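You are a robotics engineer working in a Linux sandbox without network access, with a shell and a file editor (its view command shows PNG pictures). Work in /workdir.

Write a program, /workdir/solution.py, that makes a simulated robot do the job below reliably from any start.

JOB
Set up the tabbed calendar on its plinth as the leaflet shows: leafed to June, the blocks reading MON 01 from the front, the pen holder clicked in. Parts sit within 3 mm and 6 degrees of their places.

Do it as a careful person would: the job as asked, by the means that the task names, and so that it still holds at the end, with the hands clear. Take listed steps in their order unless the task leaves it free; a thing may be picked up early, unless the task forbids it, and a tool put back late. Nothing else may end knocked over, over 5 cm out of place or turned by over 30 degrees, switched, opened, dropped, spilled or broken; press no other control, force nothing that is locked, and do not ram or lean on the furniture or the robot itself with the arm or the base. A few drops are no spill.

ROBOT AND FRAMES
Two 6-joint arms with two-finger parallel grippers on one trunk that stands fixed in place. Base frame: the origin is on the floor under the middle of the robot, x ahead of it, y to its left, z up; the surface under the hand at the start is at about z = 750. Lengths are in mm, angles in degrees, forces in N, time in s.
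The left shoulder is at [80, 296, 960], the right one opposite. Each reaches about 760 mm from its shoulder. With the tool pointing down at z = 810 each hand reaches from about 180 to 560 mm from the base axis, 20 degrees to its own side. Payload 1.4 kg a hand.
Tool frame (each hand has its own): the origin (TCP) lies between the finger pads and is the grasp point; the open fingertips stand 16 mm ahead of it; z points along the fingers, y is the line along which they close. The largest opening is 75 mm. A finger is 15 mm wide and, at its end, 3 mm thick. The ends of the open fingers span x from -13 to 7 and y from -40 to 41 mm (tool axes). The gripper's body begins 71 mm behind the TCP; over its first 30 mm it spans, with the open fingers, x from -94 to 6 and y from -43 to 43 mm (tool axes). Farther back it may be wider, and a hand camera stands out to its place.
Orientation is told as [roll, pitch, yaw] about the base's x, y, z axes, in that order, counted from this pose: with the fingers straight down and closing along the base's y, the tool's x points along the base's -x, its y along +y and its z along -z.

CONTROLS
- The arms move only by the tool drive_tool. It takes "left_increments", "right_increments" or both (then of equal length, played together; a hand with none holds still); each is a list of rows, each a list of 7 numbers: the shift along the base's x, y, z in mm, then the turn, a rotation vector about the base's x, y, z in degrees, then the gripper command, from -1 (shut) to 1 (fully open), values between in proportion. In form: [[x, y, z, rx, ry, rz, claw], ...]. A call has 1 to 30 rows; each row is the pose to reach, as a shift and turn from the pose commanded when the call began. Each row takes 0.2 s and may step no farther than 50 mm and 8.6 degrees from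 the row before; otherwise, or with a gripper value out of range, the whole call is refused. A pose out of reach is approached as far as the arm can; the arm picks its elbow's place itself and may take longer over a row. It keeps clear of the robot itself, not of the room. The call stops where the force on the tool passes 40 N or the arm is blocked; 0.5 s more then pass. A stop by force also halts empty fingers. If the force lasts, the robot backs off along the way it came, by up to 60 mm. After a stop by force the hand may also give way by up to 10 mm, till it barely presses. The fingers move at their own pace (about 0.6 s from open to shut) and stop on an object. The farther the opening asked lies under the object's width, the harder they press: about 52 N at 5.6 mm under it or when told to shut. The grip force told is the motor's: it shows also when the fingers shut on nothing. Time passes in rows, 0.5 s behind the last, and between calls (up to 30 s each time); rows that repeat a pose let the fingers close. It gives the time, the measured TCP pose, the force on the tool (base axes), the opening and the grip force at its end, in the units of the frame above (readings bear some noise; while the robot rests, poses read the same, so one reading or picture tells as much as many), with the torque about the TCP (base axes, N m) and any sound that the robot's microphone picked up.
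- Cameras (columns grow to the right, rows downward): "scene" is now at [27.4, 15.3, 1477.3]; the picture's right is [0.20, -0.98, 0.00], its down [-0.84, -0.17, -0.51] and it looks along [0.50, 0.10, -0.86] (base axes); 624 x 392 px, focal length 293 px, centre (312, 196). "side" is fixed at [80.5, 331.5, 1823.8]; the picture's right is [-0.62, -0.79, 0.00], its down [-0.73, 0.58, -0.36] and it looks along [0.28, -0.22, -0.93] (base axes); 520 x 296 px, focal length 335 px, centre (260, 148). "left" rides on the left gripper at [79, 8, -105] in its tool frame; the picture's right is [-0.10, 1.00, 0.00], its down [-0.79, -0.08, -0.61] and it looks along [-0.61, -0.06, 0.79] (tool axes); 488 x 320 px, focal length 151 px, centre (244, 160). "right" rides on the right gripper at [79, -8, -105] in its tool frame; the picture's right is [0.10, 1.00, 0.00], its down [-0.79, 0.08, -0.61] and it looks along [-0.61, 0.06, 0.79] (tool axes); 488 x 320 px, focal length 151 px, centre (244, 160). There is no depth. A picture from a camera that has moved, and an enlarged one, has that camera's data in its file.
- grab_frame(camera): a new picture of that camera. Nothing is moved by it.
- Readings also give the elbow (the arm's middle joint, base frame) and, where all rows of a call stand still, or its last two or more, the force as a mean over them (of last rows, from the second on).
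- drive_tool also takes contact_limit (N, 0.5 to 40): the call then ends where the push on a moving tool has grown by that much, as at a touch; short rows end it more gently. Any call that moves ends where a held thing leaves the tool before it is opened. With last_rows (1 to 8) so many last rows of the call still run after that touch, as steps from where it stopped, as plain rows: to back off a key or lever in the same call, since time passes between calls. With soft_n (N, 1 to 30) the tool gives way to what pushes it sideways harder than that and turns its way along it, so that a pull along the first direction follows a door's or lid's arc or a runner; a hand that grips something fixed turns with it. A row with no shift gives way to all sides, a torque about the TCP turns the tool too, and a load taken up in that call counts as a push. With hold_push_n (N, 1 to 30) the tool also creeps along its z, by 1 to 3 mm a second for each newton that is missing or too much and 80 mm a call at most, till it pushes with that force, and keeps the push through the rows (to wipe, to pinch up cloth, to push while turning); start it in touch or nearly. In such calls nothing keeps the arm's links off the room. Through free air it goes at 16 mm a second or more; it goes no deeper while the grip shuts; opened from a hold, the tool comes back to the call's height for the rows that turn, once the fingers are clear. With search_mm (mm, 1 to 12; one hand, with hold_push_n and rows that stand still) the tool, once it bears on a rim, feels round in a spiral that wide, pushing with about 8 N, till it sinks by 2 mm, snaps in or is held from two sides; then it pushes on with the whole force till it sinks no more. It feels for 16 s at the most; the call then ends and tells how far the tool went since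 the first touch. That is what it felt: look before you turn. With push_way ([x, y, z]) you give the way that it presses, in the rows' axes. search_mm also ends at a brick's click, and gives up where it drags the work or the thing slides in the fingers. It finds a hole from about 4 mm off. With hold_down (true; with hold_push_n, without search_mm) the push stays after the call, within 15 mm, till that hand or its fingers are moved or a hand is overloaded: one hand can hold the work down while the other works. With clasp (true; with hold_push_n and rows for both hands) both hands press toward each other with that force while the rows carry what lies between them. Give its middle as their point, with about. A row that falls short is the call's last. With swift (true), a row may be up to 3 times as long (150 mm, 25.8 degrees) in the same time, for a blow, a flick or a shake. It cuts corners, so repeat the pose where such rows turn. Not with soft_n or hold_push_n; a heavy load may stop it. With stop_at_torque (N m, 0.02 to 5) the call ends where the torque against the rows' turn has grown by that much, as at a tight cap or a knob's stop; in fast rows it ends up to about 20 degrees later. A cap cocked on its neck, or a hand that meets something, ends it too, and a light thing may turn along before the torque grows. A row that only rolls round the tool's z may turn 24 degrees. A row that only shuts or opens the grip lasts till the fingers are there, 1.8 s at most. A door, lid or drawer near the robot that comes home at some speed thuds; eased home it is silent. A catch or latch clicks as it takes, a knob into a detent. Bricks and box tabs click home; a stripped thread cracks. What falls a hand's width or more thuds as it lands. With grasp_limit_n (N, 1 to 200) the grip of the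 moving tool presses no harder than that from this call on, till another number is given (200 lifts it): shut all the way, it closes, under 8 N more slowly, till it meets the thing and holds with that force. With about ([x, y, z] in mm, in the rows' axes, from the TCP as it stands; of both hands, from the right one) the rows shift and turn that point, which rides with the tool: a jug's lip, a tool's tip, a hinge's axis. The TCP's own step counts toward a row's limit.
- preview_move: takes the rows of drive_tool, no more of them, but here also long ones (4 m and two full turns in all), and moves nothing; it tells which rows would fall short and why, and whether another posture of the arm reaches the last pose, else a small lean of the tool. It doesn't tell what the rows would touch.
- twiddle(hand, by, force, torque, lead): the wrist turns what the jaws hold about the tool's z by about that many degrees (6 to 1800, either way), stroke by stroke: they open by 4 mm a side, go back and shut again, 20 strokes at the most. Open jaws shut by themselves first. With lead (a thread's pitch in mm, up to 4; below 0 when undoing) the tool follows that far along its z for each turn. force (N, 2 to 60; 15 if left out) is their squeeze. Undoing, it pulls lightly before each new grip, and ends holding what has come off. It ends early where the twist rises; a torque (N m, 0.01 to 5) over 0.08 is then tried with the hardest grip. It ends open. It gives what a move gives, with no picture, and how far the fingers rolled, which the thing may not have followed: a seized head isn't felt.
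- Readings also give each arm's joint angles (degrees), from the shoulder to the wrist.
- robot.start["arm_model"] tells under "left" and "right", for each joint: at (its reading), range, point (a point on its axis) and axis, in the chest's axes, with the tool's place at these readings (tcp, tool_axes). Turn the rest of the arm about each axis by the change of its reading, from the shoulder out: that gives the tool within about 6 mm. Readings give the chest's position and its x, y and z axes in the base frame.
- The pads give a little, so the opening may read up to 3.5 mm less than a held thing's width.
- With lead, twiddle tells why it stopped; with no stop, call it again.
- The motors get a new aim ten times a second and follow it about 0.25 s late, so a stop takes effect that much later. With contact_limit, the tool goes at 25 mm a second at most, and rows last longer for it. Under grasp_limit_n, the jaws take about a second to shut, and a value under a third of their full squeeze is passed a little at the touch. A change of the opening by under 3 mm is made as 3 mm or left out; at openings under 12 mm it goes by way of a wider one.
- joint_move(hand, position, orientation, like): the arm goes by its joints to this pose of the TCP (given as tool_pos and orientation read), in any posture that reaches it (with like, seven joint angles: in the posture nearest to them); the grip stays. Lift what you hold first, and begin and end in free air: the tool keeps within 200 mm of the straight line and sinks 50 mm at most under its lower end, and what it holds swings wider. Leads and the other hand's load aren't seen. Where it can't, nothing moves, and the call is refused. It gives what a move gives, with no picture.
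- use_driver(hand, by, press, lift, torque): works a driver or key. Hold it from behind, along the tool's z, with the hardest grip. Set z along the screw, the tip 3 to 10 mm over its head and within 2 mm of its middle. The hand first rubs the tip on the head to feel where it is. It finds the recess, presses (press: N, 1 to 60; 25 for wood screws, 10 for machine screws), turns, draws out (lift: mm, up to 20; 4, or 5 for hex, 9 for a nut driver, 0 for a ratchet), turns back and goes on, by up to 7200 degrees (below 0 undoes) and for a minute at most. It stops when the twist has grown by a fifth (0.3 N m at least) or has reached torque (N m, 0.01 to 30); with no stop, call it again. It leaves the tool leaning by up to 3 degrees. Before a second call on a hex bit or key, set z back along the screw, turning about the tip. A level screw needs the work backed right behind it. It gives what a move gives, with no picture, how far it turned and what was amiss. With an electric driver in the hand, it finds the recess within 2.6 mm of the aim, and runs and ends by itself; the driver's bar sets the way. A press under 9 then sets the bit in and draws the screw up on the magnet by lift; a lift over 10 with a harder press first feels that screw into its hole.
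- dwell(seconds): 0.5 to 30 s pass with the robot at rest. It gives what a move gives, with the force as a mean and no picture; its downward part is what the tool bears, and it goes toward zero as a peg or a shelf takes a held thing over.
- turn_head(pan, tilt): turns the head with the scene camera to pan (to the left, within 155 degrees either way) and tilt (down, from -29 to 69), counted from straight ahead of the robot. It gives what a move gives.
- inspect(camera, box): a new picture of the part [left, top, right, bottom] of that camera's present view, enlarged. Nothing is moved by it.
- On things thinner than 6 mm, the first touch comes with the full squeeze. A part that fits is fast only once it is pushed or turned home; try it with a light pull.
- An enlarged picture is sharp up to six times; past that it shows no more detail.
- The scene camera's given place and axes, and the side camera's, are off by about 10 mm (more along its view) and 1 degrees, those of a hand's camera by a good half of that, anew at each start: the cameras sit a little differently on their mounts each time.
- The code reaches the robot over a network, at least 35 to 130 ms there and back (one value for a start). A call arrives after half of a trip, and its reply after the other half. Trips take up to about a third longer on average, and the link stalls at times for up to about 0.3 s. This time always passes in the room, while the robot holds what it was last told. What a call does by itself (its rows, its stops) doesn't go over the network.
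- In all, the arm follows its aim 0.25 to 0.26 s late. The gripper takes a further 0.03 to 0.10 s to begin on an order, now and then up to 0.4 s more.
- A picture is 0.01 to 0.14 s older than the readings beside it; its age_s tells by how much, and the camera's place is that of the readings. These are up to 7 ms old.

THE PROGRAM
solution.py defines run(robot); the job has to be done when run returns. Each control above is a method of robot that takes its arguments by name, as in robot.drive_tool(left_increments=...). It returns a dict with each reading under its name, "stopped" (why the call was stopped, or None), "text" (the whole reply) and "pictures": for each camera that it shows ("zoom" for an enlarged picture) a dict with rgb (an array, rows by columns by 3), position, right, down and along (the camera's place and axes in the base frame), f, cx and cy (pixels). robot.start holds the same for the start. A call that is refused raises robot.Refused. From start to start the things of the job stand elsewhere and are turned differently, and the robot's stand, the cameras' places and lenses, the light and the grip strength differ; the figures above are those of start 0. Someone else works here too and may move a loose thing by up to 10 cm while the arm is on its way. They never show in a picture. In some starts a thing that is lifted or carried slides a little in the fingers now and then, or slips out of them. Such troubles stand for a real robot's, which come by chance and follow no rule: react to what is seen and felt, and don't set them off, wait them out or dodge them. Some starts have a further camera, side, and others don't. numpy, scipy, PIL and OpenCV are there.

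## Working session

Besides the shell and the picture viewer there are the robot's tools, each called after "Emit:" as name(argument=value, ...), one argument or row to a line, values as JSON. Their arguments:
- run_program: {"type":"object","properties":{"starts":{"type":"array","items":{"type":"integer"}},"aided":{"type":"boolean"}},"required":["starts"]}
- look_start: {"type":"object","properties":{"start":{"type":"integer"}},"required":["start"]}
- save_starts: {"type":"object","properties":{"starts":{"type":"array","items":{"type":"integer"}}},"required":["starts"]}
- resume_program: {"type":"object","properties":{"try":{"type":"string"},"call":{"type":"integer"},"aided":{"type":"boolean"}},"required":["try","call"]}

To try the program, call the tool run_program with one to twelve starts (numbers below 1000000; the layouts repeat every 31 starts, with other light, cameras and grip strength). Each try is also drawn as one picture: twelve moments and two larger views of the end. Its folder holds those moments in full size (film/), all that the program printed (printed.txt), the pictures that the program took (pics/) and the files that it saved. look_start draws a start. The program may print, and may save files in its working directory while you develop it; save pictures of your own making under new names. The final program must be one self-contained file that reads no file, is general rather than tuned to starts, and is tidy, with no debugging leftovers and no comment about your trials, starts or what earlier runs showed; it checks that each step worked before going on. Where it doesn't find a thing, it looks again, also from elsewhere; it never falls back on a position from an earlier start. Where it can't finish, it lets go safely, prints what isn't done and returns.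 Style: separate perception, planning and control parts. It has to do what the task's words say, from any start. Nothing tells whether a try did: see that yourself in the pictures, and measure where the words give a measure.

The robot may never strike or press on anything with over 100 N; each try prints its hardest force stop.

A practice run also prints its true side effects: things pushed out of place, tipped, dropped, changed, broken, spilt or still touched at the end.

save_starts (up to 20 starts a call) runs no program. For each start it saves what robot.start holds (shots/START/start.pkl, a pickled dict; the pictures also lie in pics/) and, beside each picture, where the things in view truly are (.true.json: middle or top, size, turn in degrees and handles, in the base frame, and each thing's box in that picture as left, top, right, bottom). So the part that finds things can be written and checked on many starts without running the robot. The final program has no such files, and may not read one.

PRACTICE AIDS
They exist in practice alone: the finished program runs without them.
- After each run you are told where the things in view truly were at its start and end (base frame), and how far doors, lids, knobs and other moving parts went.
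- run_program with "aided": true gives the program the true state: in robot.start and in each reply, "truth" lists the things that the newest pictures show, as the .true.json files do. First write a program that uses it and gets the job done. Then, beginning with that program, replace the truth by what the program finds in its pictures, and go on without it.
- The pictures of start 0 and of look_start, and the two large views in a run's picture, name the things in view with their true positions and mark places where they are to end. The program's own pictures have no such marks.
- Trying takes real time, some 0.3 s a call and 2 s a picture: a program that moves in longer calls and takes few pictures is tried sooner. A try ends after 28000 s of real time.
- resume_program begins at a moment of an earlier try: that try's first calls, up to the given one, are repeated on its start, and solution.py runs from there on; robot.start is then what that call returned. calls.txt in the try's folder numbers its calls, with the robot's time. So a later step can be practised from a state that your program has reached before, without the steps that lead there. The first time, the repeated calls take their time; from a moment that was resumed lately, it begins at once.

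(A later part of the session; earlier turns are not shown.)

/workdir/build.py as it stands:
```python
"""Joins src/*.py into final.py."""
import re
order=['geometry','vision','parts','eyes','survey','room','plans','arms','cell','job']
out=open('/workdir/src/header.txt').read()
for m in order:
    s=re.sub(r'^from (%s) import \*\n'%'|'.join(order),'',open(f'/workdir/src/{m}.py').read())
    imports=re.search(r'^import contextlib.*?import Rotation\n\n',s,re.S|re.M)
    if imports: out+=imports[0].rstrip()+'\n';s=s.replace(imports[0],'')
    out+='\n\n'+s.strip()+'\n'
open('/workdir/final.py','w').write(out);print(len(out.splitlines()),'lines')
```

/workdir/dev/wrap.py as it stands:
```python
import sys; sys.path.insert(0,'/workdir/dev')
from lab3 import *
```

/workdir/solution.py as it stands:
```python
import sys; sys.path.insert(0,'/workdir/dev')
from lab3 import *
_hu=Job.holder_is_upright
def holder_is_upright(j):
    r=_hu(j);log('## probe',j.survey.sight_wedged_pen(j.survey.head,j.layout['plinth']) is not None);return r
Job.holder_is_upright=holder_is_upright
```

Emit:
run_program(
  starts=[2025,2026,2027,2028,2029,2030,2031],
  aided=true,
)

```text
start 2025: the program ran to its end; ended at 529 s after 445 calls; force stops 0; side effects: none; picture: runs/123_start2025/film.png
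truly, at the start (base frame, mm): calendar plinth middle [466.0, 62.0, 764.0], turned -90.0 degrees; date cube middle [303.0, -261.0, 770.0], turned -145.0 degrees; tabbed calendar middle [433.0, 400.0, 794.0], turned -90.0 degrees; weekday block middle [378.0, -217.0, 770.0], turned -101.0 degrees; date cube middle [401.0, -339.0, 769.0], turned -60.0 degrees; desk pen middle [537.0, -230.0, 827.0], turned -90.0 degrees; pen holder middle [538.0, -172.0, 807.0], turned -90.0 degrees; desk pad middle [438.0, 100.0, 752.0], turned -90.0 degrees; pen middle [400.0, -605.0, 755.0], turned 5.0 degrees; pen middle [440.0, -560.0, 755.0], turned -10.0 degrees; highlighter middle [420.0, -655.0, 759.0], turned -4.0 degrees; back board middle [422.0, 400.0, 792.0], turned to -0.0 degrees (shut 0.0, open 28.0); tabbed january leaf middle [442.0, 398.0, 798.0], turned to -0.0 degrees (shut 0.0, open 329.0); tabbed march leaf middle [443.0, 398.0, 798.0], turned to -0.0 degrees (shut 0.0, open 329.0); tabbed may leaf middle [443.0, 398.0, 797.0], turned to -0.0 degrees (shut 0.0, open 329.0); tabbed july leaf middle [443.0, 398.0, 797.0], turned to -0.0 degrees (shut 0.0, open 329.0)
truly, at the end (base frame, mm): calendar plinth middle [466.0, 62.0, 764.0], turned -90.0 degrees; date cube middle [404.0, 85.0, 782.0], turned -90.0 degrees; tabbed calendar middle [478.0, 79.0, 855.0], turned -90.0 degrees; weekday block middle [404.0, 142.0, 782.0], turned -90.0 degrees; date cube middle [404.0, 43.0, 782.0], turned -90.0 degrees; desk pen middle [415.0, -72.0, 846.0], turned -74.0 degrees; pen holder middle [413.0, -72.0, 791.0], turned -79.0 degrees; memo block middle [463.0, 400.0, 773.0], turned -90.0 degrees; pen middle [400.0, -605.0, 755.0], turned 5.0 degrees; pen middle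 [440.0, -560.0, 755.0], turned -10.0 degrees; highlighter middle [420.0, -655.0, 759.0], turned -4.0 degrees; pad of post slips middle [370.0, -800.0, 754.0], turned -86.0 degrees
truly, parts that move: back board turns from 0 (shut) to 28 (open) degrees: -0 at the start, -0 to 28 on the way, 27.7 at the end; tabbed january leaf turns from 0 (shut) to 329 (open) degrees: -0 at the start, -0 to 330.1 on the way, 329.4 at the end; tabbed march leaf turns from 0 (shut) to 329 (open) degrees: -0 at the start, -0 to 329.6 on the way, 329.4 at the end; tabbed may leaf turns from 0 (shut) to 329 (open) degrees: -0 at the start, -0 to 329.5 on the way, 329.5 at the end; tabbed july leaf turns from 0 (shut) to 329 (open) degrees: -0 at the start, -0 to -0 on the way, -0 at the end; tabbed february leaf turns from 0 (shut) to 329 (open) degrees: -0 at the start, -0 to 330.1 on the way, 329.4 at the end; tabbed april leaf turns from 0 (shut) to 329 (open) degrees: -0 at the start, -0 to 329.5 on the way, 329.5 at the end; tabbed june leaf turns from 0 (shut) to 329 (open) degrees: -0 at the start, -0 to -0 on the way, -0 at the end
The calendar is set up.

start 2026: the program ran to its end; ended at 560 s after 497 calls; force stops 0; side effects: none; picture: runs/123_start2026/film.png
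truly, at the start (base frame, mm): calendar plinth middle [466.0, 62.0, 764.0], turned -90.0 degrees; date cube middle [283.0, -119.0, 770.0], turned 106.0 degrees; tabbed calendar middle [433.0, 400.0, 794.0], turned -90.0 degrees; weekday block middle [391.0, -213.0, 770.0], turned 173.0 degrees; date cube middle [347.0, -278.0, 770.0], turned 63.0 degrees; desk pen middle [537.0, -230.0, 827.0], turned -90.0 degrees; pen holder middle [538.0, -172.0, 807.0], turned -90.0 degrees; pen middle [400.0, -605.0, 755.0], turned 5.0 degrees; pen middle [440.0, -560.0, 755.0], turned -10.0 degrees; desk pad middle [438.0, 100.0, 752.0], turned -90.0 degrees; highlighter middle [420.0, -655.0, 759.0], turned -4.0 degrees; back board middle [422.0, 400.0, 792.0], turned to -0.0 degrees (shut 0.0, open 28.0); tabbed january leaf middle [442.0, 398.0, 798.0], turned to -0.0 degrees (shut 0.0, open 329.0); tabbed march leaf middle [443.0, 398.0, 798.0], turned to -0.0 degrees (shut 0.0, open 329.0); tabbed may leaf middle [443.0, 398.0, 797.0], turned to -0.0 degrees (shut 0.0, open 329.0); tabbed july leaf middle [443.0, 398.0, 797.0], turned to -0.0 degrees (shut 0.0, open 329.0)
truly, at the end (base frame, mm): calendar plinth middle [465.0, 62.0, 764.0], turned -90.0 degrees; date cube middle [403.0, 84.0, 782.0], turned -90.0 degrees; tabbed calendar middle [477.0, 81.0, 855.0], turned -90.0 degrees; weekday block middle [403.0, 142.0, 782.0], turned -91.0 degrees; date cube middle [403.0, 44.0, 782.0], turned -89.0 degrees; desk pen middle [414.0, -72.0, 846.0], turned -75.0 degrees; pen holder middle [413.0, -73.0, 791.0], turned -77.0 degrees; pen middle [400.0, -605.0, 755.0], turned 5.0 degrees; memo block middle [462.0, 400.0, 773.0], turned -90.0 degrees; pen middle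 [440.0, -560.0, 755.0], turned -10.0 degrees; highlighter middle [420.0, -655.0, 759.0], turned -4.0 degrees; pad of post slips middle [370.0, -800.0, 754.0], turned -86.0 degrees
truly, parts that move: back board turns from 0 (shut) to 28 (open) degrees: -0 at the start, -0 to 27.9 on the way, 27.8 at the end; tabbed january leaf turns from 0 (shut) to 329 (open) degrees: -0 at the start, -0 to 330.2 on the way, 329.4 at the end; tabbed march leaf turns from 0 (shut) to 329 (open) degrees: -0 at the start, -0 to 330 on the way, 329.4 at the end; tabbed may leaf turns from 0 (shut) to 329 (open) degrees: -0 at the start, -0 to 329.5 on the way, 329.4 at the end; tabbed july leaf turns from 0 (shut) to 329 (open) degrees: -0 at the start, -0 to -0 on the way, -0 at the end; tabbed february leaf turns from 0 (shut) to 329 (open) degrees: -0 at the start, -0 to 330.2 on the way, 329.4 at the end; tabbed april leaf turns from 0 (shut) to 329 (open) degrees: -0 at the start, -0 to 329.7 on the way, 329.4 at the end; tabbed june leaf turns from 0 (shut) to 329 (open) degrees: -0 at the start, -0 to -0 on the way, -0 at the end
The calendar is set up.

start 2027: the program ran to its end; ended at 613 s after 519 calls; force stops 0; side effects: none; picture: runs/123_start2027/film.png
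truly, at the start (base frame, mm): calendar plinth middle [409.0, 61.0, 764.0], turned 80.0 degrees; date cube middle [542.0, -315.0, 769.0], turned 128.0 degrees; tabbed calendar middle [377.0, 339.0, 794.0], turned -91.0 degrees; weekday block middle [306.0, -270.0, 770.0], turned -83.0 degrees; date cube middle [252.0, -299.0, 770.0], turned -155.0 degrees; desk pen middle [475.0, -292.0, 827.0], turned -90.0 degrees; pen holder middle [476.0, -234.0, 807.0], turned -91.0 degrees; desk pad middle [379.0, 39.0, 752.0], turned -91.0 degrees; tabbed january leaf middle [386.0, 337.0, 798.0], turned to -0.0 degrees (shut 0.0, open 329.0); tabbed march leaf middle [386.0, 337.0, 798.0], turned to -0.0 degrees (shut 0.0, open 329.0); tabbed may leaf middle [386.0, 337.0, 797.0], turned to -0.0 degrees (shut 0.0, open 329.0); back board middle [366.0, 339.0, 792.0], turned to -0.0 degrees (shut 0.0, open 28.0); tabbed july leaf middle [387.0, 337.0, 797.0], turned to -0.0 degrees (shut 0.0, open 329.0); tabbed september leaf middle [387.0, 337.0, 796.0], turned to -0.0 degrees (shut 0.0, open 329.0); tabbed november leaf middle [387.0, 337.0, 796.0], turned to -0.0 degrees (shut 0.0, open 329.0); tabbed february leaf middle [386.0, 341.0, 798.0], turned to -0.0 degrees (shut 0.0, open 329.0)
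truly, at the end (base frame, mm): calendar plinth middle [398.0, 1.0, 764.0], turned -90.0 degrees; date cube middle [335.0, 24.0, 782.0], turned -90.0 degrees; tabbed calendar middle [410.0, 18.0, 855.0], turned -90.0 degrees; weekday block middle [335.0, 79.0, 782.0], turned -90.0 degrees; date cube middle [335.0, -17.0, 782.0], turned -90.0 degrees; desk pen middle [345.0, -134.0, 846.0], turned -57.0 degrees; pen holder middle [345.0, -134.0, 791.0], turned -13.0 degrees; memo block middle [390.0, 340.0, 773.0], turned -96.0 degrees; pen middle [390.0, -610.0, 755.0], turned -10.0 degrees; pen middle [350.0, -655.0, 755.0], turned 5.0 degrees; highlighter middle [370.0, -705.0, 759.0], turned -4.0 degrees; drilled block middle [476.0, -263.0, 772.0], turned -92.0 degrees; sticky notes middle [540.0, -680.0, 755.0], turned -78.0 degrees
truly, parts that move: tabbed january leaf turns from 0 (shut) to 329 (open) degrees: -0 at the start, -0 to 330.4 on the way, 329.7 at the end; tabbed march leaf turns from 0 (shut) to 329 (open) degrees: -0 at the start, -0 to 330.3 on the way, 329.7 at the end; tabbed may leaf turns from 0 (shut) to 329 (open) degrees: -0 at the start, -0 to 329.8 on the way, 329.7 at the end; back board turns from 0 (shut) to 28 (open) degrees: -0 at the start, -0 to 27.4 on the way, 27.4 at the end; tabbed july leaf turns from 0 (shut) to 329 (open) degrees: -0 at the start, -0 to -0 on the way, -0 at the end; tabbed september leaf turns from 0 (shut) to 329 (open) degrees: -0 at the start, -0 to -0 on the way, -0 at the end; tabbed november leaf turns from 0 (shut) to 329 (open) degrees: -0 at the start, -0 to -0 on the way, -0 at the end; tabbed february leaf turns from 0 (shut) to 329 (open) degrees: -0 at the start, -0 to 330.4 on the way,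 329.7 at the end
Trouble: the white cube is not where it was.
The calendar is set up.

start 2028: the program ran to its end; ended at 504 s after 408 calls; force stops 0; side effects: none; picture: runs/123_start2028/film.png
truly, at the start (base frame, mm): calendar plinth middle [416.0, -88.0, 764.0], turned -90.0 degrees; date cube middle [418.0, -419.0, 770.0], turned 125.0 degrees; tabbed calendar middle [383.0, 250.0, 794.0], turned -90.0 degrees; weekday block middle [350.0, -368.0, 770.0], turned -169.0 degrees; date cube middle [479.0, -478.0, 770.0], turned 166.0 degrees; desk pen middle [487.0, -380.0, 827.0], turned -90.0 degrees; pen holder middle [488.0, -322.0, 807.0], turned -90.0 degrees; back board middle [372.0, 250.0, 792.0], turned to -0.0 degrees (shut 0.0, open 28.0); tabbed february leaf middle [392.0, 252.0, 798.0], turned to -0.0 degrees (shut 0.0, open 329.0); tabbed april leaf middle [393.0, 252.0, 798.0], turned to -0.0 degrees (shut 0.0, open 329.0); tabbed june leaf middle [393.0, 252.0, 797.0], turned to -0.0 degrees (shut 0.0, open 329.0); tabbed august leaf middle [393.0, 252.0, 797.0], turned to -0.0 degrees (shut 0.0, open 329.0); tabbed october leaf middle [394.0, 252.0, 796.0], turned to -0.0 degrees (shut 0.0, open 329.0); tabbed january leaf middle [392.0, 248.0, 798.0], turned to -0.0 degrees (shut 0.0, open 329.0); tabbed december leaf middle [394.0, 252.0, 796.0], turned to -0.0 degrees (shut 0.0, open 329.0); tabbed march leaf middle [393.0, 248.0, 798.0], turned to -0.0 degrees (shut 0.0, open 329.0)
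truly, at the end (base frame, mm): calendar plinth middle [416.0, -87.0, 764.0], turned -90.0 degrees; date cube middle [353.0, -65.0, 782.0], turned -90.0 degrees; tabbed calendar middle [427.0, -70.0, 855.0], turned -90.0 degrees; weekday block middle [353.0, -7.0, 782.0], turned -90.0 degrees; date cube middle [353.0, -106.0, 782.0], turned -90.0 degrees; desk pen middle [362.0, -219.0, 846.0], turned 110.0 degrees; pen holder middle [363.0, -222.0, 791.0], turned 136.0 degrees; memo block middle [394.0, 252.0, 773.0], turned -97.0 degrees; pen middle [390.0, -710.0, 755.0], turned -10.0 degrees; drilled block middle [485.0, -350.0, 772.0], turned -89.0 degrees; pen middle [350.0, -755.0, 755.0], turned 5.0 degrees; highlighter middle [370.0, -805.0, 759.0], turned -4.0 degrees
truly, parts that move: back board turns from 0 (shut) to 28 (open) degrees: -0 at the start, -0 to 28 on the way, 28 at the end; tabbed february leaf turns from 0 (shut) to 329 (open) degrees: -0 at the start, -0 to 329.9 on the way, 329.2 at the end; tabbed april leaf turns from 0 (shut) to 329 (open) degrees: -0 at the start, -0 to 329.4 on the way, 329.2 at the end; tabbed june leaf turns from 0 (shut) to 329 (open) degrees: -0 at the start, -0 to -0 on the way, -0 at the end; tabbed august leaf turns from 0 (shut) to 329 (open) degrees: -0 at the start, -0 to -0 on the way, -0 at the end; tabbed october leaf turns from 0 (shut) to 329 (open) degrees: -0 at the start, -0 to -0 on the way, -0 at the end; tabbed january leaf turns from 0 (shut) to 329 (open) degrees: -0 at the start, -0 to 329.9 on the way, 329.2 at the end; tabbed december leaf turns from 0 (shut) to 329 (open) degrees: -0 at the start, -0 to -0 on the way, -0 at the end
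The calendar is set up.

start 2029: the program ran to its end; ended at 611 s after 549 calls; force stops 0; side effects: none; picture: runs/123_start2029/film.png
truly, at the start (base frame, mm): calendar plinth middle [512.0, 116.0, 764.0], turned -90.0 degrees; date cube middle [352.0, 155.0, 770.0], turned 13.0 degrees; tabbed calendar middle [482.0, 454.0, 794.0], turned -90.0 degrees; weekday block middle [412.0, -156.0, 770.0], turned -82.0 degrees; date cube middle [362.0, -175.0, 770.0], turned 99.0 degrees; desk pen middle [581.0, -177.0, 827.0], turned -90.0 degrees; pen holder middle [582.0, -119.0, 807.0], turned -90.0 degrees; pen middle [450.0, -555.0, 755.0], turned 5.0 degrees; pen middle [490.0, -510.0, 755.0], turned -10.0 degrees; highlighter middle [470.0, -605.0, 759.0], turned -4.0 degrees; desk pad middle [484.0, 154.0, 752.0], turned -90.0 degrees; back board middle [471.0, 454.0, 792.0], turned to -0.0 degrees (shut 0.0, open 28.0); tabbed january leaf middle [491.0, 452.0, 798.0], turned to -0.0 degrees (shut 0.0, open 329.0); tabbed march leaf middle [491.0, 452.0, 798.0], turned to -0.0 degrees (shut 0.0, open 329.0); tabbed may leaf middle [492.0, 452.0, 797.0], turned to -0.0 degrees (shut 0.0, open 329.0); tabbed july leaf middle [492.0, 452.0, 797.0], turned to -0.0 degrees (shut 0.0, open 329.0)
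truly, at the end (base frame, mm): calendar plinth middle [506.0, 92.0, 764.0], turned -90.0 degrees; date cube middle [444.0, 115.0, 782.0], turned -91.0 degrees; tabbed calendar middle [518.0, 110.0, 855.0], turned -91.0 degrees; weekday block middle [443.0, 171.0, 782.0], turned -90.0 degrees; date cube middle [443.0, 74.0, 782.0], turned -90.0 degrees; desk pen middle [455.0, -42.0, 846.0], turned -75.0 degrees; pen holder middle [453.0, -43.0, 791.0], turned -90.0 degrees; pen middle [450.0, -555.0, 755.0], turned 5.0 degrees; memo block middle [511.0, 453.0, 773.0], turned -91.0 degrees; pen middle [490.0, -510.0, 755.0], turned -10.0 degrees; highlighter middle [470.0, -605.0, 759.0], turned -4.0 degrees; pad of post slips middle [420.0, -750.0, 754.0], turned -86.0 degrees
truly, parts that move: back board turns from 0 (shut) to 28 (open) degrees: -0 at the start, -0 to 28 on the way, 28 at the end; tabbed january leaf turns from 0 (shut) to 329 (open) degrees: -0 at the start, -0 to 329.9 on the way, 329.2 at the end; tabbed march leaf turns from 0 (shut) to 329 (open) degrees: -0 at the start, -0 to 329.5 on the way, 329.2 at the end; tabbed may leaf turns from 0 (shut) to 329 (open) degrees: -0 at the start, -0 to 329.2 on the way, 329.2 at the end; tabbed july leaf turns from 0 (shut) to 329 (open) degrees: -0 at the start, -0 to -0 on the way, -0 at the end; tabbed february leaf turns from 0 (shut) to 329 (open) degrees: -0 at the start, -0 to 329.9 on the way, 329.2 at the end; tabbed april leaf turns from 0 (shut) to 329 (open) degrees: -0 at the start, -0 to 329.5 on the way, 329.2 at the end; tabbed june leaf turns from 0 (shut) to 329 (open) degrees: -0 at the start, -0 to -0 on the way, -0 at the end
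The calendar is set up.

start 2030: the program ran to its end; ended at 529 s after 456 calls; force stops 0; side effects: none; picture: runs/123_start2030/film.png
truly, at the start (base frame, mm): calendar plinth middle [443.0, -32.0, 764.0], turned -108.0 degrees; date cube middle [348.0, -393.0, 770.0], turned 172.0 degrees; tabbed calendar middle [426.0, 301.0, 794.0], turned -90.0 degrees; weekday block middle [363.0, -309.0, 770.0], turned -82.0 degrees; date cube middle [447.0, -275.0, 770.0], turned 163.0 degrees; desk pen middle [532.0, -328.0, 827.0], turned -90.0 degrees; pen holder middle [533.0, -270.0, 807.0], turned -90.0 degrees; desk pad middle [432.0, 2.0, 752.0], turned -90.0 degrees; back board middle [415.0, 301.0, 792.0], turned to -0.0 degrees (shut 0.0, open 28.0); pen middle [440.0, -660.0, 755.0], turned -10.0 degrees; tabbed january leaf middle [435.0, 300.0, 798.0], turned to -0.0 degrees (shut 0.0, open 329.0); tabbed march leaf middle [435.0, 300.0, 798.0], turned to -0.0 degrees (shut 0.0, open 329.0); tabbed may leaf middle [436.0, 300.0, 797.0], turned to -0.0 degrees (shut 0.0, open 329.0); tabbed july leaf middle [436.0, 300.0, 797.0], turned to -0.0 degrees (shut 0.0, open 329.0); tabbed november leaf middle [437.0, 300.0, 796.0], turned to -0.0 degrees (shut 0.0, open 329.0); tabbed february leaf middle [435.0, 303.0, 798.0], turned to -0.0 degrees (shut 0.0, open 329.0)
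truly, at the end (base frame, mm): calendar plinth middle [454.0, -41.0, 764.0], turned -91.0 degrees; date cube middle [392.0, -17.0, 782.0], turned -91.0 degrees; tabbed calendar middle [465.0, -24.0, 855.0], turned -91.0 degrees; weekday block middle [392.0, 40.0, 782.0], turned -91.0 degrees; date cube middle [391.0, -58.0, 782.0], turned -91.0 degrees; desk pen middle [399.0, -176.0, 846.0], turned -16.0 degrees; pen holder middle [399.0, -174.0, 791.0], turned 91.0 degrees; memo block middle [443.0, 301.0, 773.0], turned -95.0 degrees; pen middle [440.0, -660.0, 755.0], turned -10.0 degrees; pen middle [400.0, -705.0, 755.0], turned 5.0 degrees; highlighter middle [420.0, -755.0, 759.0], turned -4.0 degrees; drilled block middle [528.0, -299.0, 772.0], turned -89.0 degrees
truly, parts that move: back board turns from 0 (shut) to 28 (open) degrees: -0 at the start, -0 to 28 on the way, 28 at the end; tabbed january leaf turns from 0 (shut) to 329 (open) degrees: -0 at the start, -0 to 330 on the way, 329.2 at the end; tabbed march leaf turns from 0 (shut) to 329 (open) degrees: -0 at the start, -0 to 329.9 on the way, 329.2 at the end; tabbed may leaf turns from 0 (shut) to 329 (open) degrees: -0 at the start, -0 to 329.4 on the way, 329.2 at the end; tabbed july leaf turns from 0 (shut) to 329 (open) degrees: -0 at the start, -0 to -0 on the way, -0 at the end; tabbed november leaf turns from 0 (shut) to 329 (open) degrees: -0 at the start, -0 to -0 on the way, -0 at the end; tabbed february leaf turns from 0 (shut) to 329 (open) degrees: -0 at the start, -0 to 330 on the way, 329.2 at the end; tabbed april leaf turns from 0 (shut) to 329 (open) degrees: -0 at the start, -0 to 329.7 on the way, 329.2 at the end
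The calendar is set up.

start 2031: the program ran to its end; ended at 513 s after 439 calls; force stops 0; side effects: none; picture: runs/123_start2031/film.png
truly, at the start (base frame, mm): calendar plinth middle [427.0, 100.0, 764.0], turned -89.0 degrees; date cube middle [299.0, 111.0, 770.0], turned -149.0 degrees; tabbed calendar middle [383.0, 400.0, 794.0], turned -90.0 degrees; weekday block middle [337.0, -224.0, 770.0], turned -5.0 degrees; date cube middle [409.0, -206.0, 770.0], turned 158.0 degrees; desk pen middle [487.0, -230.0, 827.0], turned -90.0 degrees; pen holder middle [488.0, -172.0, 807.0], turned -90.0 degrees; desk pad middle [388.0, 100.0, 752.0], turned -90.0 degrees; pen middle [390.0, -560.0, 755.0], turned -10.0 degrees; pen middle [350.0, -605.0, 755.0], turned 5.0 degrees; back board middle [372.0, 400.0, 792.0], turned to -0.0 degrees (shut 0.0, open 28.0); tabbed january leaf middle [392.0, 398.0, 798.0], turned to -0.0 degrees (shut 0.0, open 329.0); tabbed march leaf middle [392.0, 398.0, 798.0], turned to -0.0 degrees (shut 0.0, open 329.0); tabbed may leaf middle [393.0, 398.0, 797.0], turned to -0.0 degrees (shut 0.0, open 329.0); tabbed july leaf middle [393.0, 398.0, 797.0], turned to -0.0 degrees (shut 0.0, open 329.0); tabbed september leaf middle [393.0, 398.0, 796.0], turned to -0.0 degrees (shut 0.0, open 329.0)
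truly, at the end (base frame, mm): calendar plinth middle [427.0, 100.0, 764.0], turned -89.0 degrees; date cube middle [365.0, 122.0, 782.0], turned -90.0 degrees; tabbed calendar middle [440.0, 119.0, 855.0], turned -90.0 degrees; weekday block middle [364.0, 178.0, 782.0], turned -89.0 degrees; date cube middle [365.0, 80.0, 782.0], turned -90.0 degrees; desk pen middle [377.0, -34.0, 846.0], turned -74.0 degrees; pen holder middle [376.0, -35.0, 791.0], turned -77.0 degrees; memo block middle [413.0, 400.0, 773.0], turned -90.0 degrees; pen middle [350.0, -605.0, 755.0], turned 5.0 degrees; pen middle [390.0, -560.0, 755.0], turned -10.0 degrees; highlighter middle [370.0, -655.0, 759.0], turned -4.0 degrees; pad of post slips middle [320.0, -800.0, 754.0], turned -86.0 degrees; sticky notes middle [540.0, -630.0, 755.0], turned -78.0 degrees; tabbed june leaf middle [439.0, 120.0, 865.0], turned to -0.0 degrees (shut 0.0, open 329.0); tabbed august leaf middle [440.0, 120.0, 865.0], turned to -0.0 degrees (shut 0.0, open 329.0); tabbed october leaf middle [441.0, 120.0, 865.0], turned to -0.0 degrees (shut 0.0, open 329.0)
truly, parts that move: back board turns from 0 (shut) to 28 (open) degrees: -0 at the start, -0 to 28 on the way, 28 at the end; tabbed january leaf turns from 0 (shut) to 329 (open) degrees: -0 at the start, -0 to 329.5 on the way, 329.2 at the end; tabbed march leaf turns from 0 (shut) to 329 (open) degrees: -0 at the start, -0 to 329.4 on the way, 329.2 at the end; tabbed may leaf turns from 0 (shut) to 329 (open) degrees: -0 at the start, -0 to 329.3 on the way, 329.2 at the end; tabbed july leaf turns from 0 (shut) to 329 (open) degrees: -0 at the start, -0 to -0 on the way, -0 at the end; tabbed september leaf turns from 0 (shut) to 329 (open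) degrees: -0 at the start, -0 to -0 on the way, -0 at the end; tabbed february leaf turns from 0 (shut) to 329 (open) degrees: -0 at the start, -0 to 329.5 on the way, 329.3 at the end; tabbed april leaf turns from 0 (shut) to 329 (open) degrees: -0 at the start, -0 to 329.4 on the way, 329.2 at the end
The calendar is set up.
```

```bash
cd /workdir && grep '## probe\|hover pen' runs/123_*/log.txt | head -40; python3 build.py && cmp final.py backup/final_123.py && cp final.py solution.py && wc -l solution.py && head -60 solution.py
```

```text
runs/123_start2025/log.txt:## probe False
runs/123_start2025/log.txt:## probe False
runs/123_start2025/log.txt:## hover pen right true-believed [-0.1  0.7 -0.4] tilt 1 0 toolz [-0.1  0.2 -1. ] grip [ 0.5  0.2 -2.8  0.1  0.7  0. ] call 416
runs/123_start2026/log.txt:## probe False
runs/123_start2026/log.txt:## probe False
runs/123_start2026/log.txt:## hover pen right true-believed [ 0.   1.9 -1.2] tilt 1 0 toolz [-0.1  0.2 -1. ] grip [-1.2  0.1 -2.8 -0.   0.7  0. ] call 470
runs/123_start2027/log.txt:## probe False
runs/123_start2027/log.txt:## probe False
runs/123_start2027/log.txt:## hover pen right true-believed [ 0.7 -0.2 -4.2] tilt 0 0 toolz [ 0. -0. -1.] grip [ 0.   0.3 -4.   0.3 -0.1 -0. ] call 490
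runs/123_start2028/log.txt:## probe True
runs/123_start2028/log.txt:## probe False
runs/123_start2028/log.txt:## hover pen right true-believed [-3.  -1.1  3.6] tilt 0 0 toolz [ 0. -0. -1.] grip [ 0.2 -0.1 -1.7 -0.1 -0.1  0. ] call 380
runs/123_start2029/log.txt:## probe False
runs/123_start2029/log.txt:## hover pen right true-believed [ 0.5  3.8 -1.1] tilt 2 0 toolz [ 0.   0.5 -0.9] grip [-0.1  0.4 -0.3 -0.1  1.2  0. ] call 522
runs/123_start2030/log.txt:## probe False
runs/123_start2030/log.txt:## probe False
runs/123_start2030/log.txt:## hover pen right true-believed [ 0.6  1.5 -1.2] tilt 1 0 toolz [-0.2  0.1 -1. ] grip [ 0.7  0.  -3.2  0.   0.1  0. ] call 429
runs/123_start2031/log.txt:## probe False
runs/123_start2031/log.txt:## probe False
runs/123_start2031/log.txt:## hover pen right true-believed [-1.4  1.2 -2.6] tilt 1 0 toolz [-0.1  0.2 -1. ] grip [ 0.5  0.1 -3.6  0.   1.1  0. ] call 412
2985 lines
2985 solution.py
"""Sets up the tabbed desk calendar: stands it on its plinth, leafs it to June, sets the blocks to MON 01,
clicks the pen holder in and puts the pen into it.

Perception fits edge models of the parts to the pictures. Planning picks grips and free routes.
Control moves the soft arms exactly, and repeats each step till a look shows that it is done.
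"""
import contextlib
import copy
import itertools
from functools import partial

import cv2
import numpy as np
from scipy.linalg import eigh
from scipy.spatial.distance import cdist
from scipy.spatial.transform import Rotation


# ======================================================================
# Geometry: poses are 4 x 4 matrices, lengths are mm, angles are degrees
# ======================================================================
X, Y, Z = np.eye(3)
TOOL_DOWN = np.diag([-1.0, 1.0, -1.0])


def unit(v):
    v = np.asarray(v, float)
    return v / np.maximum(np.linalg.norm(v, axis=-1, keepdims=True), 1e-12)


def length(v):
    return float(np.linalg.norm(v))


def wrap(angle, period=360.0):
    return (angle + period / 2) % period - period / 2


def turn(rotvec):
    return Rotation.from_rotvec(np.radians(rotvec)).as_matrix()


def rx(angle):
    return turn(angle * X)


def ry(angle):
    return turn(angle * Y)


def rz(angle):
    return turn(angle * Z)


def rotvec_of(rotation):
    return np.degrees(Rotation.from_matrix(rotation[:3, :3]).as_rotvec())


def angle_between(a, b):
    return float(np.degrees(np.arccos(np.clip(unit(a) @ unit(b), -1, 1))))
```

```bash
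cd /workdir && grep -n "probe" -B12 -A12 dev/wrap.py | head -120; ls runs/123_start2028; grep -n "probe" -B8 -A8 runs/123_start2028/log.txt | head -80
```

```text
calls.txt
dbg_015_sight_block_weekday.jpg
dbg_016_sight_block_weekday.jpg
dbg_017_sight_block_weekday.jpg
dbg_018_sight_block_weekday.jpg
dbg_084_sight_block_weekday.jpg
dbg_085_sight_base.jpg
dbg_096_sight_block_white.jpg
dbg_097_sight_base.jpg
dbg_108_sight_block_red.jpg
dbg_109_sight_base.jpg
dbg_124_<genexpr>.jpg
dbg_125_<genexpr>.jpg
dbg_127_<genexpr>.jpg
dbg_128_<genexpr>.jpg
dbg_129_<genexpr>.jpg
dbg_130_<genexpr>.jpg
dbg_131_<genexpr>.jpg
dbg_135_<genexpr>.jpg
dbg_136_<genexpr>.jpg
dbg_137_<genexpr>.jpg
dbg_138_<genexpr>.jpg
dbg_139_<genexpr>.jpg
dbg_140_<genexpr>.jpg
dbg_141_<genexpr>.jpg
dbg_142_<genexpr>.jpg
film
film.png
hover_195.pkl
hover_233.pkl
hover_268.pkl
hover_305.pkl
hover_380.pkl
joints.txt
log.txt
pics
printed.txt
solution.py
state_114.pkl
state_115.pkl
state_127.pkl
state_137.pkl
state_148.pkl
state_162.pkl
state_173.pkl
state_174.pkl
state_176.pkl
state_2.pkl
state_210.pkl
state_212.pkl
state_247.pkl
state_249.pkl
state_282.pkl
state_285.pkl
state_322.pkl
state_323.pkl
state_352.pkl
state_355.pkl
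state_394.pkl
state_395.pkl
state_396.pkl
state_398.pkl
state_400.pkl
state_402.pkl
state_405.pkl
state_408.pkl
state_47.pkl
state_48.pkl
state_49.pkl
trace.txt
view_015.pkl
view_016.pkl
view_017.pkl
view_018.pkl
view_084.pkl
view_085.pkl
view_096.pkl
view_097.pkl
view_108.pkl
view_109.pkl
view_124.pkl
view_125.pkl
view_127.pkl
view_128.pkl
view_129.pkl
view_130.pkl
view_131.pkl
view_135.pkl
view_136.pkl
view_137.pkl
view_138.pkl
view_139.pkl
view_140.pkl
view_141.pkl
view_142.pkl
169- [124] <genexpr> 0.44 8 [ 0.5  0.1  0.9  0.1  0.3 -0. ] wk 0.32
170- [125] <genexpr> 0.3 10 [ 0.3 -0.3  0.9  0.3 -0.1  0. ] wk 0.18
171- [126] <genexpr> 0.62 30 [ 0.1  2.  -2.2  0.4 -0.   0. ] wk 0.4
172- [127] <genexpr> 0.44 7 [ 0.1  0.7 -0.8  0.7  0.2  0. ] wk 0.39
173- [128] <genexpr> 0.39 7 [-0.1  0.4 -0.7 -3.3  0.7 -0. ] wk 0.29
174- [129] <genexpr> 0.27 13 [-1.   0.1 -2.1  1.8  0.9  0. ] wk 0.25
175- [130] <genexpr> 0.28 13 [ 0.4  0.6 -0.   0.7  0.5  0. ] wk 0.27
176- [131] <genexpr> 0.26 13 [ 0.6  0.6  0.3 -0.3 -1.   0. ] wk 0.2
177:## probe True
178-## holder_is_upright False [ 0.4 -0.2 -0. ] m5 call 323 t 417.7 cube[ 0.7 -0.6 -0.3] 0/0 cale[ 0.6 -0.3 -0.8] 0/76 bloc[-0.4  0.4 -0.3] 0/0 cube[ 1.7 -0.6 -0.3] 0/0 hold[ 1.4 -0.7  0. ] -133/2
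179- [132] sight_base 1.0 40 [-2.3 -0.3  0.2 -0.   0.2  0.4] wk 1.0
180-## bed_holder None  call 348 t 447.0 
181- [133] sight_large_plinth 0.76 52 [-0.1  0.2  0.   0.  -0.  -0. ] wk 0.65
182- [134] sight_socketed_holder 0.85 62 [-0.1 -0.   0.1  0.4  0.1  0. ] wk 0.8
183- [135] <genexpr> 0.44 8 [ 0.2  1.4 -1.3  1.5 -1.7  0. ] wk 0.37
184- [136] <genexpr> 0.44 8 [ 0.4  1.2 -0.7 -0.4 -1.   0. ] wk 0.31
185- [137] <genexpr> 0.19 8 [ 0.5  0.4  0.3 -0.   0.3 -0. ] wk 0.06
186- [138] <genexpr> 0.22 10 [ 0.1  0.3 -0.3 -0.6  0.9 -0. ] wk 0.19
187- [139] <genexpr> 0.31 13 [-1.2 -0.3 -2.  -0.1  1.2 -0. ] wk 0.29
188- [140] <genexpr> 0.22 11 [ 0.4  0.   0.7 -0.2 -0.5  0. ] wk 0.17
189- [141] <genexpr> 0.25 12 [ 0.2  0.3 -0.2  0.6 -0.5  0. ] wk 0.21
190- [142] <genexpr> 0.21 10 [ 0.1  0.   0.2 -0.2 -0.7  0. ] wk 0.18
191:## probe False
192-## holder_is_upright True [ 0.4 -0.2 -0. ] m5 call 352 t 449.9 cube[ 0.7 -0.6 -0.3] 0/0 cale[ 0.6 -0.3 -0.8] 0/76 bloc[-0.4 -0.6 -0.3] 0/0 cube[ 0.7 -0.6 -0.3] 0/0 hold[0.4 0.3 0. ] -134/0
193- [143] sight_large_plinth 0.75 51 [-0. -0.  0.  0. -0.  0.] wk 0.63
194- [144] sight_large_rack 0.88 46 [-1.8  0.4 -0.1  0.  -0.   1.8] wk 0.7
195- [145] sight_socketed_pen 0.8 28 [-0.2  1.7 -0.4  2.  -0.2  0. ] wk 0.6
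196-## is_seated_pen False [156.1 124.7 -19.4   0.3   2.    1.9] call 355 t 449.9 cube[ 0.7 -0.6 -0.3] 0/0 cale[ 0.6 -0.3 -0.8] 0/76 bloc[-0.4 -0.6 -0.3] 0/0 cube[ 0.7 -0.6 -0.3] 0/0 hold[0.4 0.3 0. ] -134/0
197- [146] sight_base 0.98 42 [-1.  -0.3 -0.9 -0.7  0.1  0.5] wk 0.96
198- [147] sight_socketed_pen 0.95 42 [-1.3  1.1  0.7  1.9  0.  -0. ] wk 0.94
199- [148] measure_grip_pen 0.72 28 [ 0.1 -0.  -0.8 -0.1  0.2  0. ] wk 0.6
```

```bash
cd /workdir && grep -n "wedged" final.py; ls src dev | head -120
```

```text
1210:            return self.sight_wedged_pen(camera, frame)
1213:    def sight_wedged_pen(self, camera, plinth):
dev:
__pycache__
base.py
blockplan.py
blockset.py
cover.py
crop.py
driver_blocks.py
driver_full.py
drops.py
ed.py
ends.py
flat.py
grips.py
kin.py
lab.py
lab2.py
lab3.py
mdl0.py
mock.py
off.py
offroom.py
offsurvey.py
pendata.py
replay.py
rodplan.py
state29.pkl
util.py
wrap.py

src:
__pycache__
arms.py
cell.py
eyes.py
geometry.py
header.txt
job.py
parts.py
plans.py
room.py
survey.py
vision.py
```

```bash
cd /workdir && sed -n 1130,1260p final.py; grep -n "probe" -B25 -A12 runs/123_start2028/solution.py | tail -80
```

```text
        for base, top in TOPS.items():
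            foot = offset(*view.on_level(pixel, top + height) - height * Z)
            if base in ("pad", self.layout.base_under(foot)):
                return foot @ stance

    def spots(self, camera, name):
        """Poses near which a thing may be, going by its colour."""
        patch, view = PATCHES[name], self.desk_view(camera)
        for corners in self.blockers(name, camera) + self.layout.corners("leaflet"):
            view.hide(corners, 0)
        white = pad_white(view, self.layout["pad"])
        for spot in () if white is None else patch.spots(view, STANDING_HEIGHTS[name], white, 4, self.on_desk):
            pixel = view.project(transform(spot, -patch.middle))
            yield self.resting_at(view, pixel, name, STANCES[name][0]) if name in BLOCK_SIZES else spot

    def remember_desk(self, name):
        """Keeps a view of the desk from before a loose part is first taken."""
        if name not in self.earlier:
            self.earlier[name] = self.desk_view(self.head)
            for corners in self.layout.corners(name):
                self.earlier[name].hide(corners, 0)

    def changes(self, name):
        """Poses near which a loose part may be, going by what has changed since then."""
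        view = self.desk_view(self.head)
        frames = [self.resting_at(view, pixel, name, STANCES[name][0]) for pixel in changed_places(view, self.earlier[name])]
        return [frame for frame in frames if self.on_desk(transform(frame, EDGES[name].middle))][:4]

    def candidates(self, camera, name, guess, doubt, rough):
        """A view of where a loose part may be, and the poses to try: near a rough guess, the best ones of each stance."""
        size, count = PART_SIZES[name].max(), 20 if name in ROD_SIZES else 10
        view = self.view_of(camera, name, EDGES[name], guess, doubt + rough * size / 4)
        if not rough:
            return view, [guess]
        pixel, reach = view.project(transform(guess, EDGES[name].middle)), 11 + size / 6
        starts = [self.resting_at(view, pixel, name, stance) for stance in STANCES[name]]
        yaws = np.arange(0, 90 if np.ptp(PART_SIZES[name]) == 0 else 180, 7.5)
        return view, [sweep_poses(view, model, frame, reach / 3, (-3, 0, 3))[0] for start in starts for model in LOOSE_EDGES[name]
                      for frame in sweep_poses(view, model, start, reach, yaws, count)[:2]]

    # ---- one thing near a guess ----

    def sight_large(self, camera, name, guess, rough):
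        """The pose of the plinth, the lying calendar or the rack, or None. A rough guess is a spot of its colour."""
        doubt = camera.doubt_at(place_of(guess)) + [5, 5, 0, 0, 0, 3]
        guesses = [guess @ pose(rz(way)) @ offset(*-PATCHES[name].middle) for way in (0, 180)] if rough else [guess]
        for guess in sorted(guesses, key=lambda each: -each[:3, 0] @ self.layout["pad"][:3, 0]):
            view = self.view_of(camera, name, EDGES[name], guess, doubt + 6 * rough)
            guess = sweep_poses(view, EDGES[name], guess, 25, range(-12, 13, 3))[0] if rough else guess
            fit = locate(view, EDGES[name], guess, doubt, 0.55)
            if fit.support > 0.5 and fit.weakest > 0.3 and fit.count > 16:
                return fit.frame if name == "calendar" else levelled(fit.frame, STANDING_HEIGHTS[name])
        return None

    def sight_block(self, camera, name, guess, rough=False):
        """A block's pose, or None. One that fits badly as it was thought to lie may lean on something."""
        doubt = camera.doubt_at(place_of(guess)) + [2, 2, 0.3, 3, 3, 4]
        floor = PLINTH_TOP + 1.5 if self.layout.base_under(guess) == "plinth" else 0
        view, guesses = self.candidates(camera, name, guess, doubt, rough)
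        best, most = None, 0.0
        for leaning in (False, True):
            for each in guesses if most < 0.9 else ():
                fit, reading = locate_block(view, name, each, doubt + leaning * np.array([0, 0, 1, 5, 5, 1]), floor)
                worth = fit.support + reading / 3 - 0.1 * leaning
                if worth > most and fit.count > 12 and fit.support > (0.55 if reading > CLEAR_READING else 0.7 + 0.1 * rough):
                    best, most = fit.frame, worth
        return best

    def sight_base(self, camera, base):
        """The pose of the rack or the plinth as this camera sees it, or None."""
        guess = self.layout[base]
        model = FINE_PLINTH_EDGES if base == "plinth" else EDGES[base]
        return camera.sight(model, guess, camera.doubt_at(place_of(guess)), 0.5, self.blockers(base, camera))

    def sight_socketed(self, camera, name, base, frame):
        """The pose of the holder or the pen in the rack or on the plinth, which has this pose; or None."""
        place, sunk, play = SOCKETS[name, base]
        guess = frame @ place
        seen = camera.sight(EDGES[name].above(guess, guess[2, 3] + sunk), guess, play, 0.5)
        if seen is None and name == "pen" and base == self.layout.socket_of("holder") == "plinth":
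            return self.sight_wedged_pen(camera, frame)
        return seen

    def sight_wedged_pen(self, camera, plinth):
        frames, model = plinth @ WEDGED_PEN, EDGES["pen"].above(np.eye(4), 20)
        view = camera.look(np.concatenate([transform(frame, model.ends[::4, 0]) for frame in frames]))
        likeliest = frames[np.argsort(-rank_poses(view, model, frames, 1.5))[:8]]
        fit = max((locate(view, model, each, (1, 1, 2, 2, 2, 0.1)) for each in likeliest), key=lambda each: each.count * each.support ** 2)
        return fit.frame if fit.count > 16 and fit.support > 0.6 else None

    def sight_rod(self, camera, name, guess, rough=False):
        """The pose of the holder or the pen where it is in no hole, or None."""
        doubt = 2 * camera.doubt_at(place_of(guess)) + [2, 2, 0, 1, 1, 3]
        view, guesses = self.candidates(camera, name, guess, doubt, rough)
        fit = max((locate(view, *LOOSE_EDGES[name], each, doubt) for each in guesses), key=lambda each: each.count * each.support ** 2)
        return fit.frame if fit.count > 16 and fit.support > 0.45 + 0.15 * rough else None

    # ---- one thing, wherever it is ----

    def guesses(self, camera, name):
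        """Poses at which to look for a thing, each with whether it is a rough one."""
        if name in self.layout.poses and (name not in ROD_SIZES or name in self.layout.bases and not self.layout.socket_of(name)):
            yield self.layout[name], False
        if name in self.earlier and camera is self.head:
            yield from ((guess, True) for guess in self.changes(name))
        if name in PATCHES:
            yield from ((guess, True) for guess in self.spots(camera, name))

    def find(self, name, camera):
        """Looks for a thing where it was, then all over the desk. Tells whether it was found."""
        if name == "calendar" and self.landmarks is not None:
            return self.find_by_print(camera)
        if name in ROD_SIZES and self.find_socketed(name, camera):
            return True
        sight = self.sight_block if name in BLOCK_SIZES else self.sight_rod if name in ROD_SIZES else self.sight_large
        for guess, rough in self.guesses(camera, name):
            frame = sight(camera, name, guess, rough)
            if frame is not None:
                near_by = camera is not self.head and name in BLOCK_SIZES and self.layout.base_under(frame) == "plinth"
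                self.layout.note(name, self.seated_pose(camera, name, frame) if near_by else frame)
                return True
        return False

    def seated_pose(self, camera, name, frame):
        """A block's pose on the plinth, freed of the errors of the hand that saw it."""
        seen = self.sight_base(camera, "plinth")
        if seen is None:
            return frame
        seated = slid_along_sight(frame, camera.pose, SEATS[name][2, 3] - (inverse(seen) @ frame)[2, 3])
        return self.layout["plinth"] @ inverse(seen) @ seated

1-import sys; sys.path.insert(0,'/workdir/dev')
2-from lab3 import *
3-_hu=Job.holder_is_upright
4-def holder_is_upright(j):
5:    r=_hu(j);log('## probe',j.survey.sight_wedged_pen(j.survey.head,j.layout['plinth']) is not None);return r
6-Job.holder_is_upright=holder_is_upright
```

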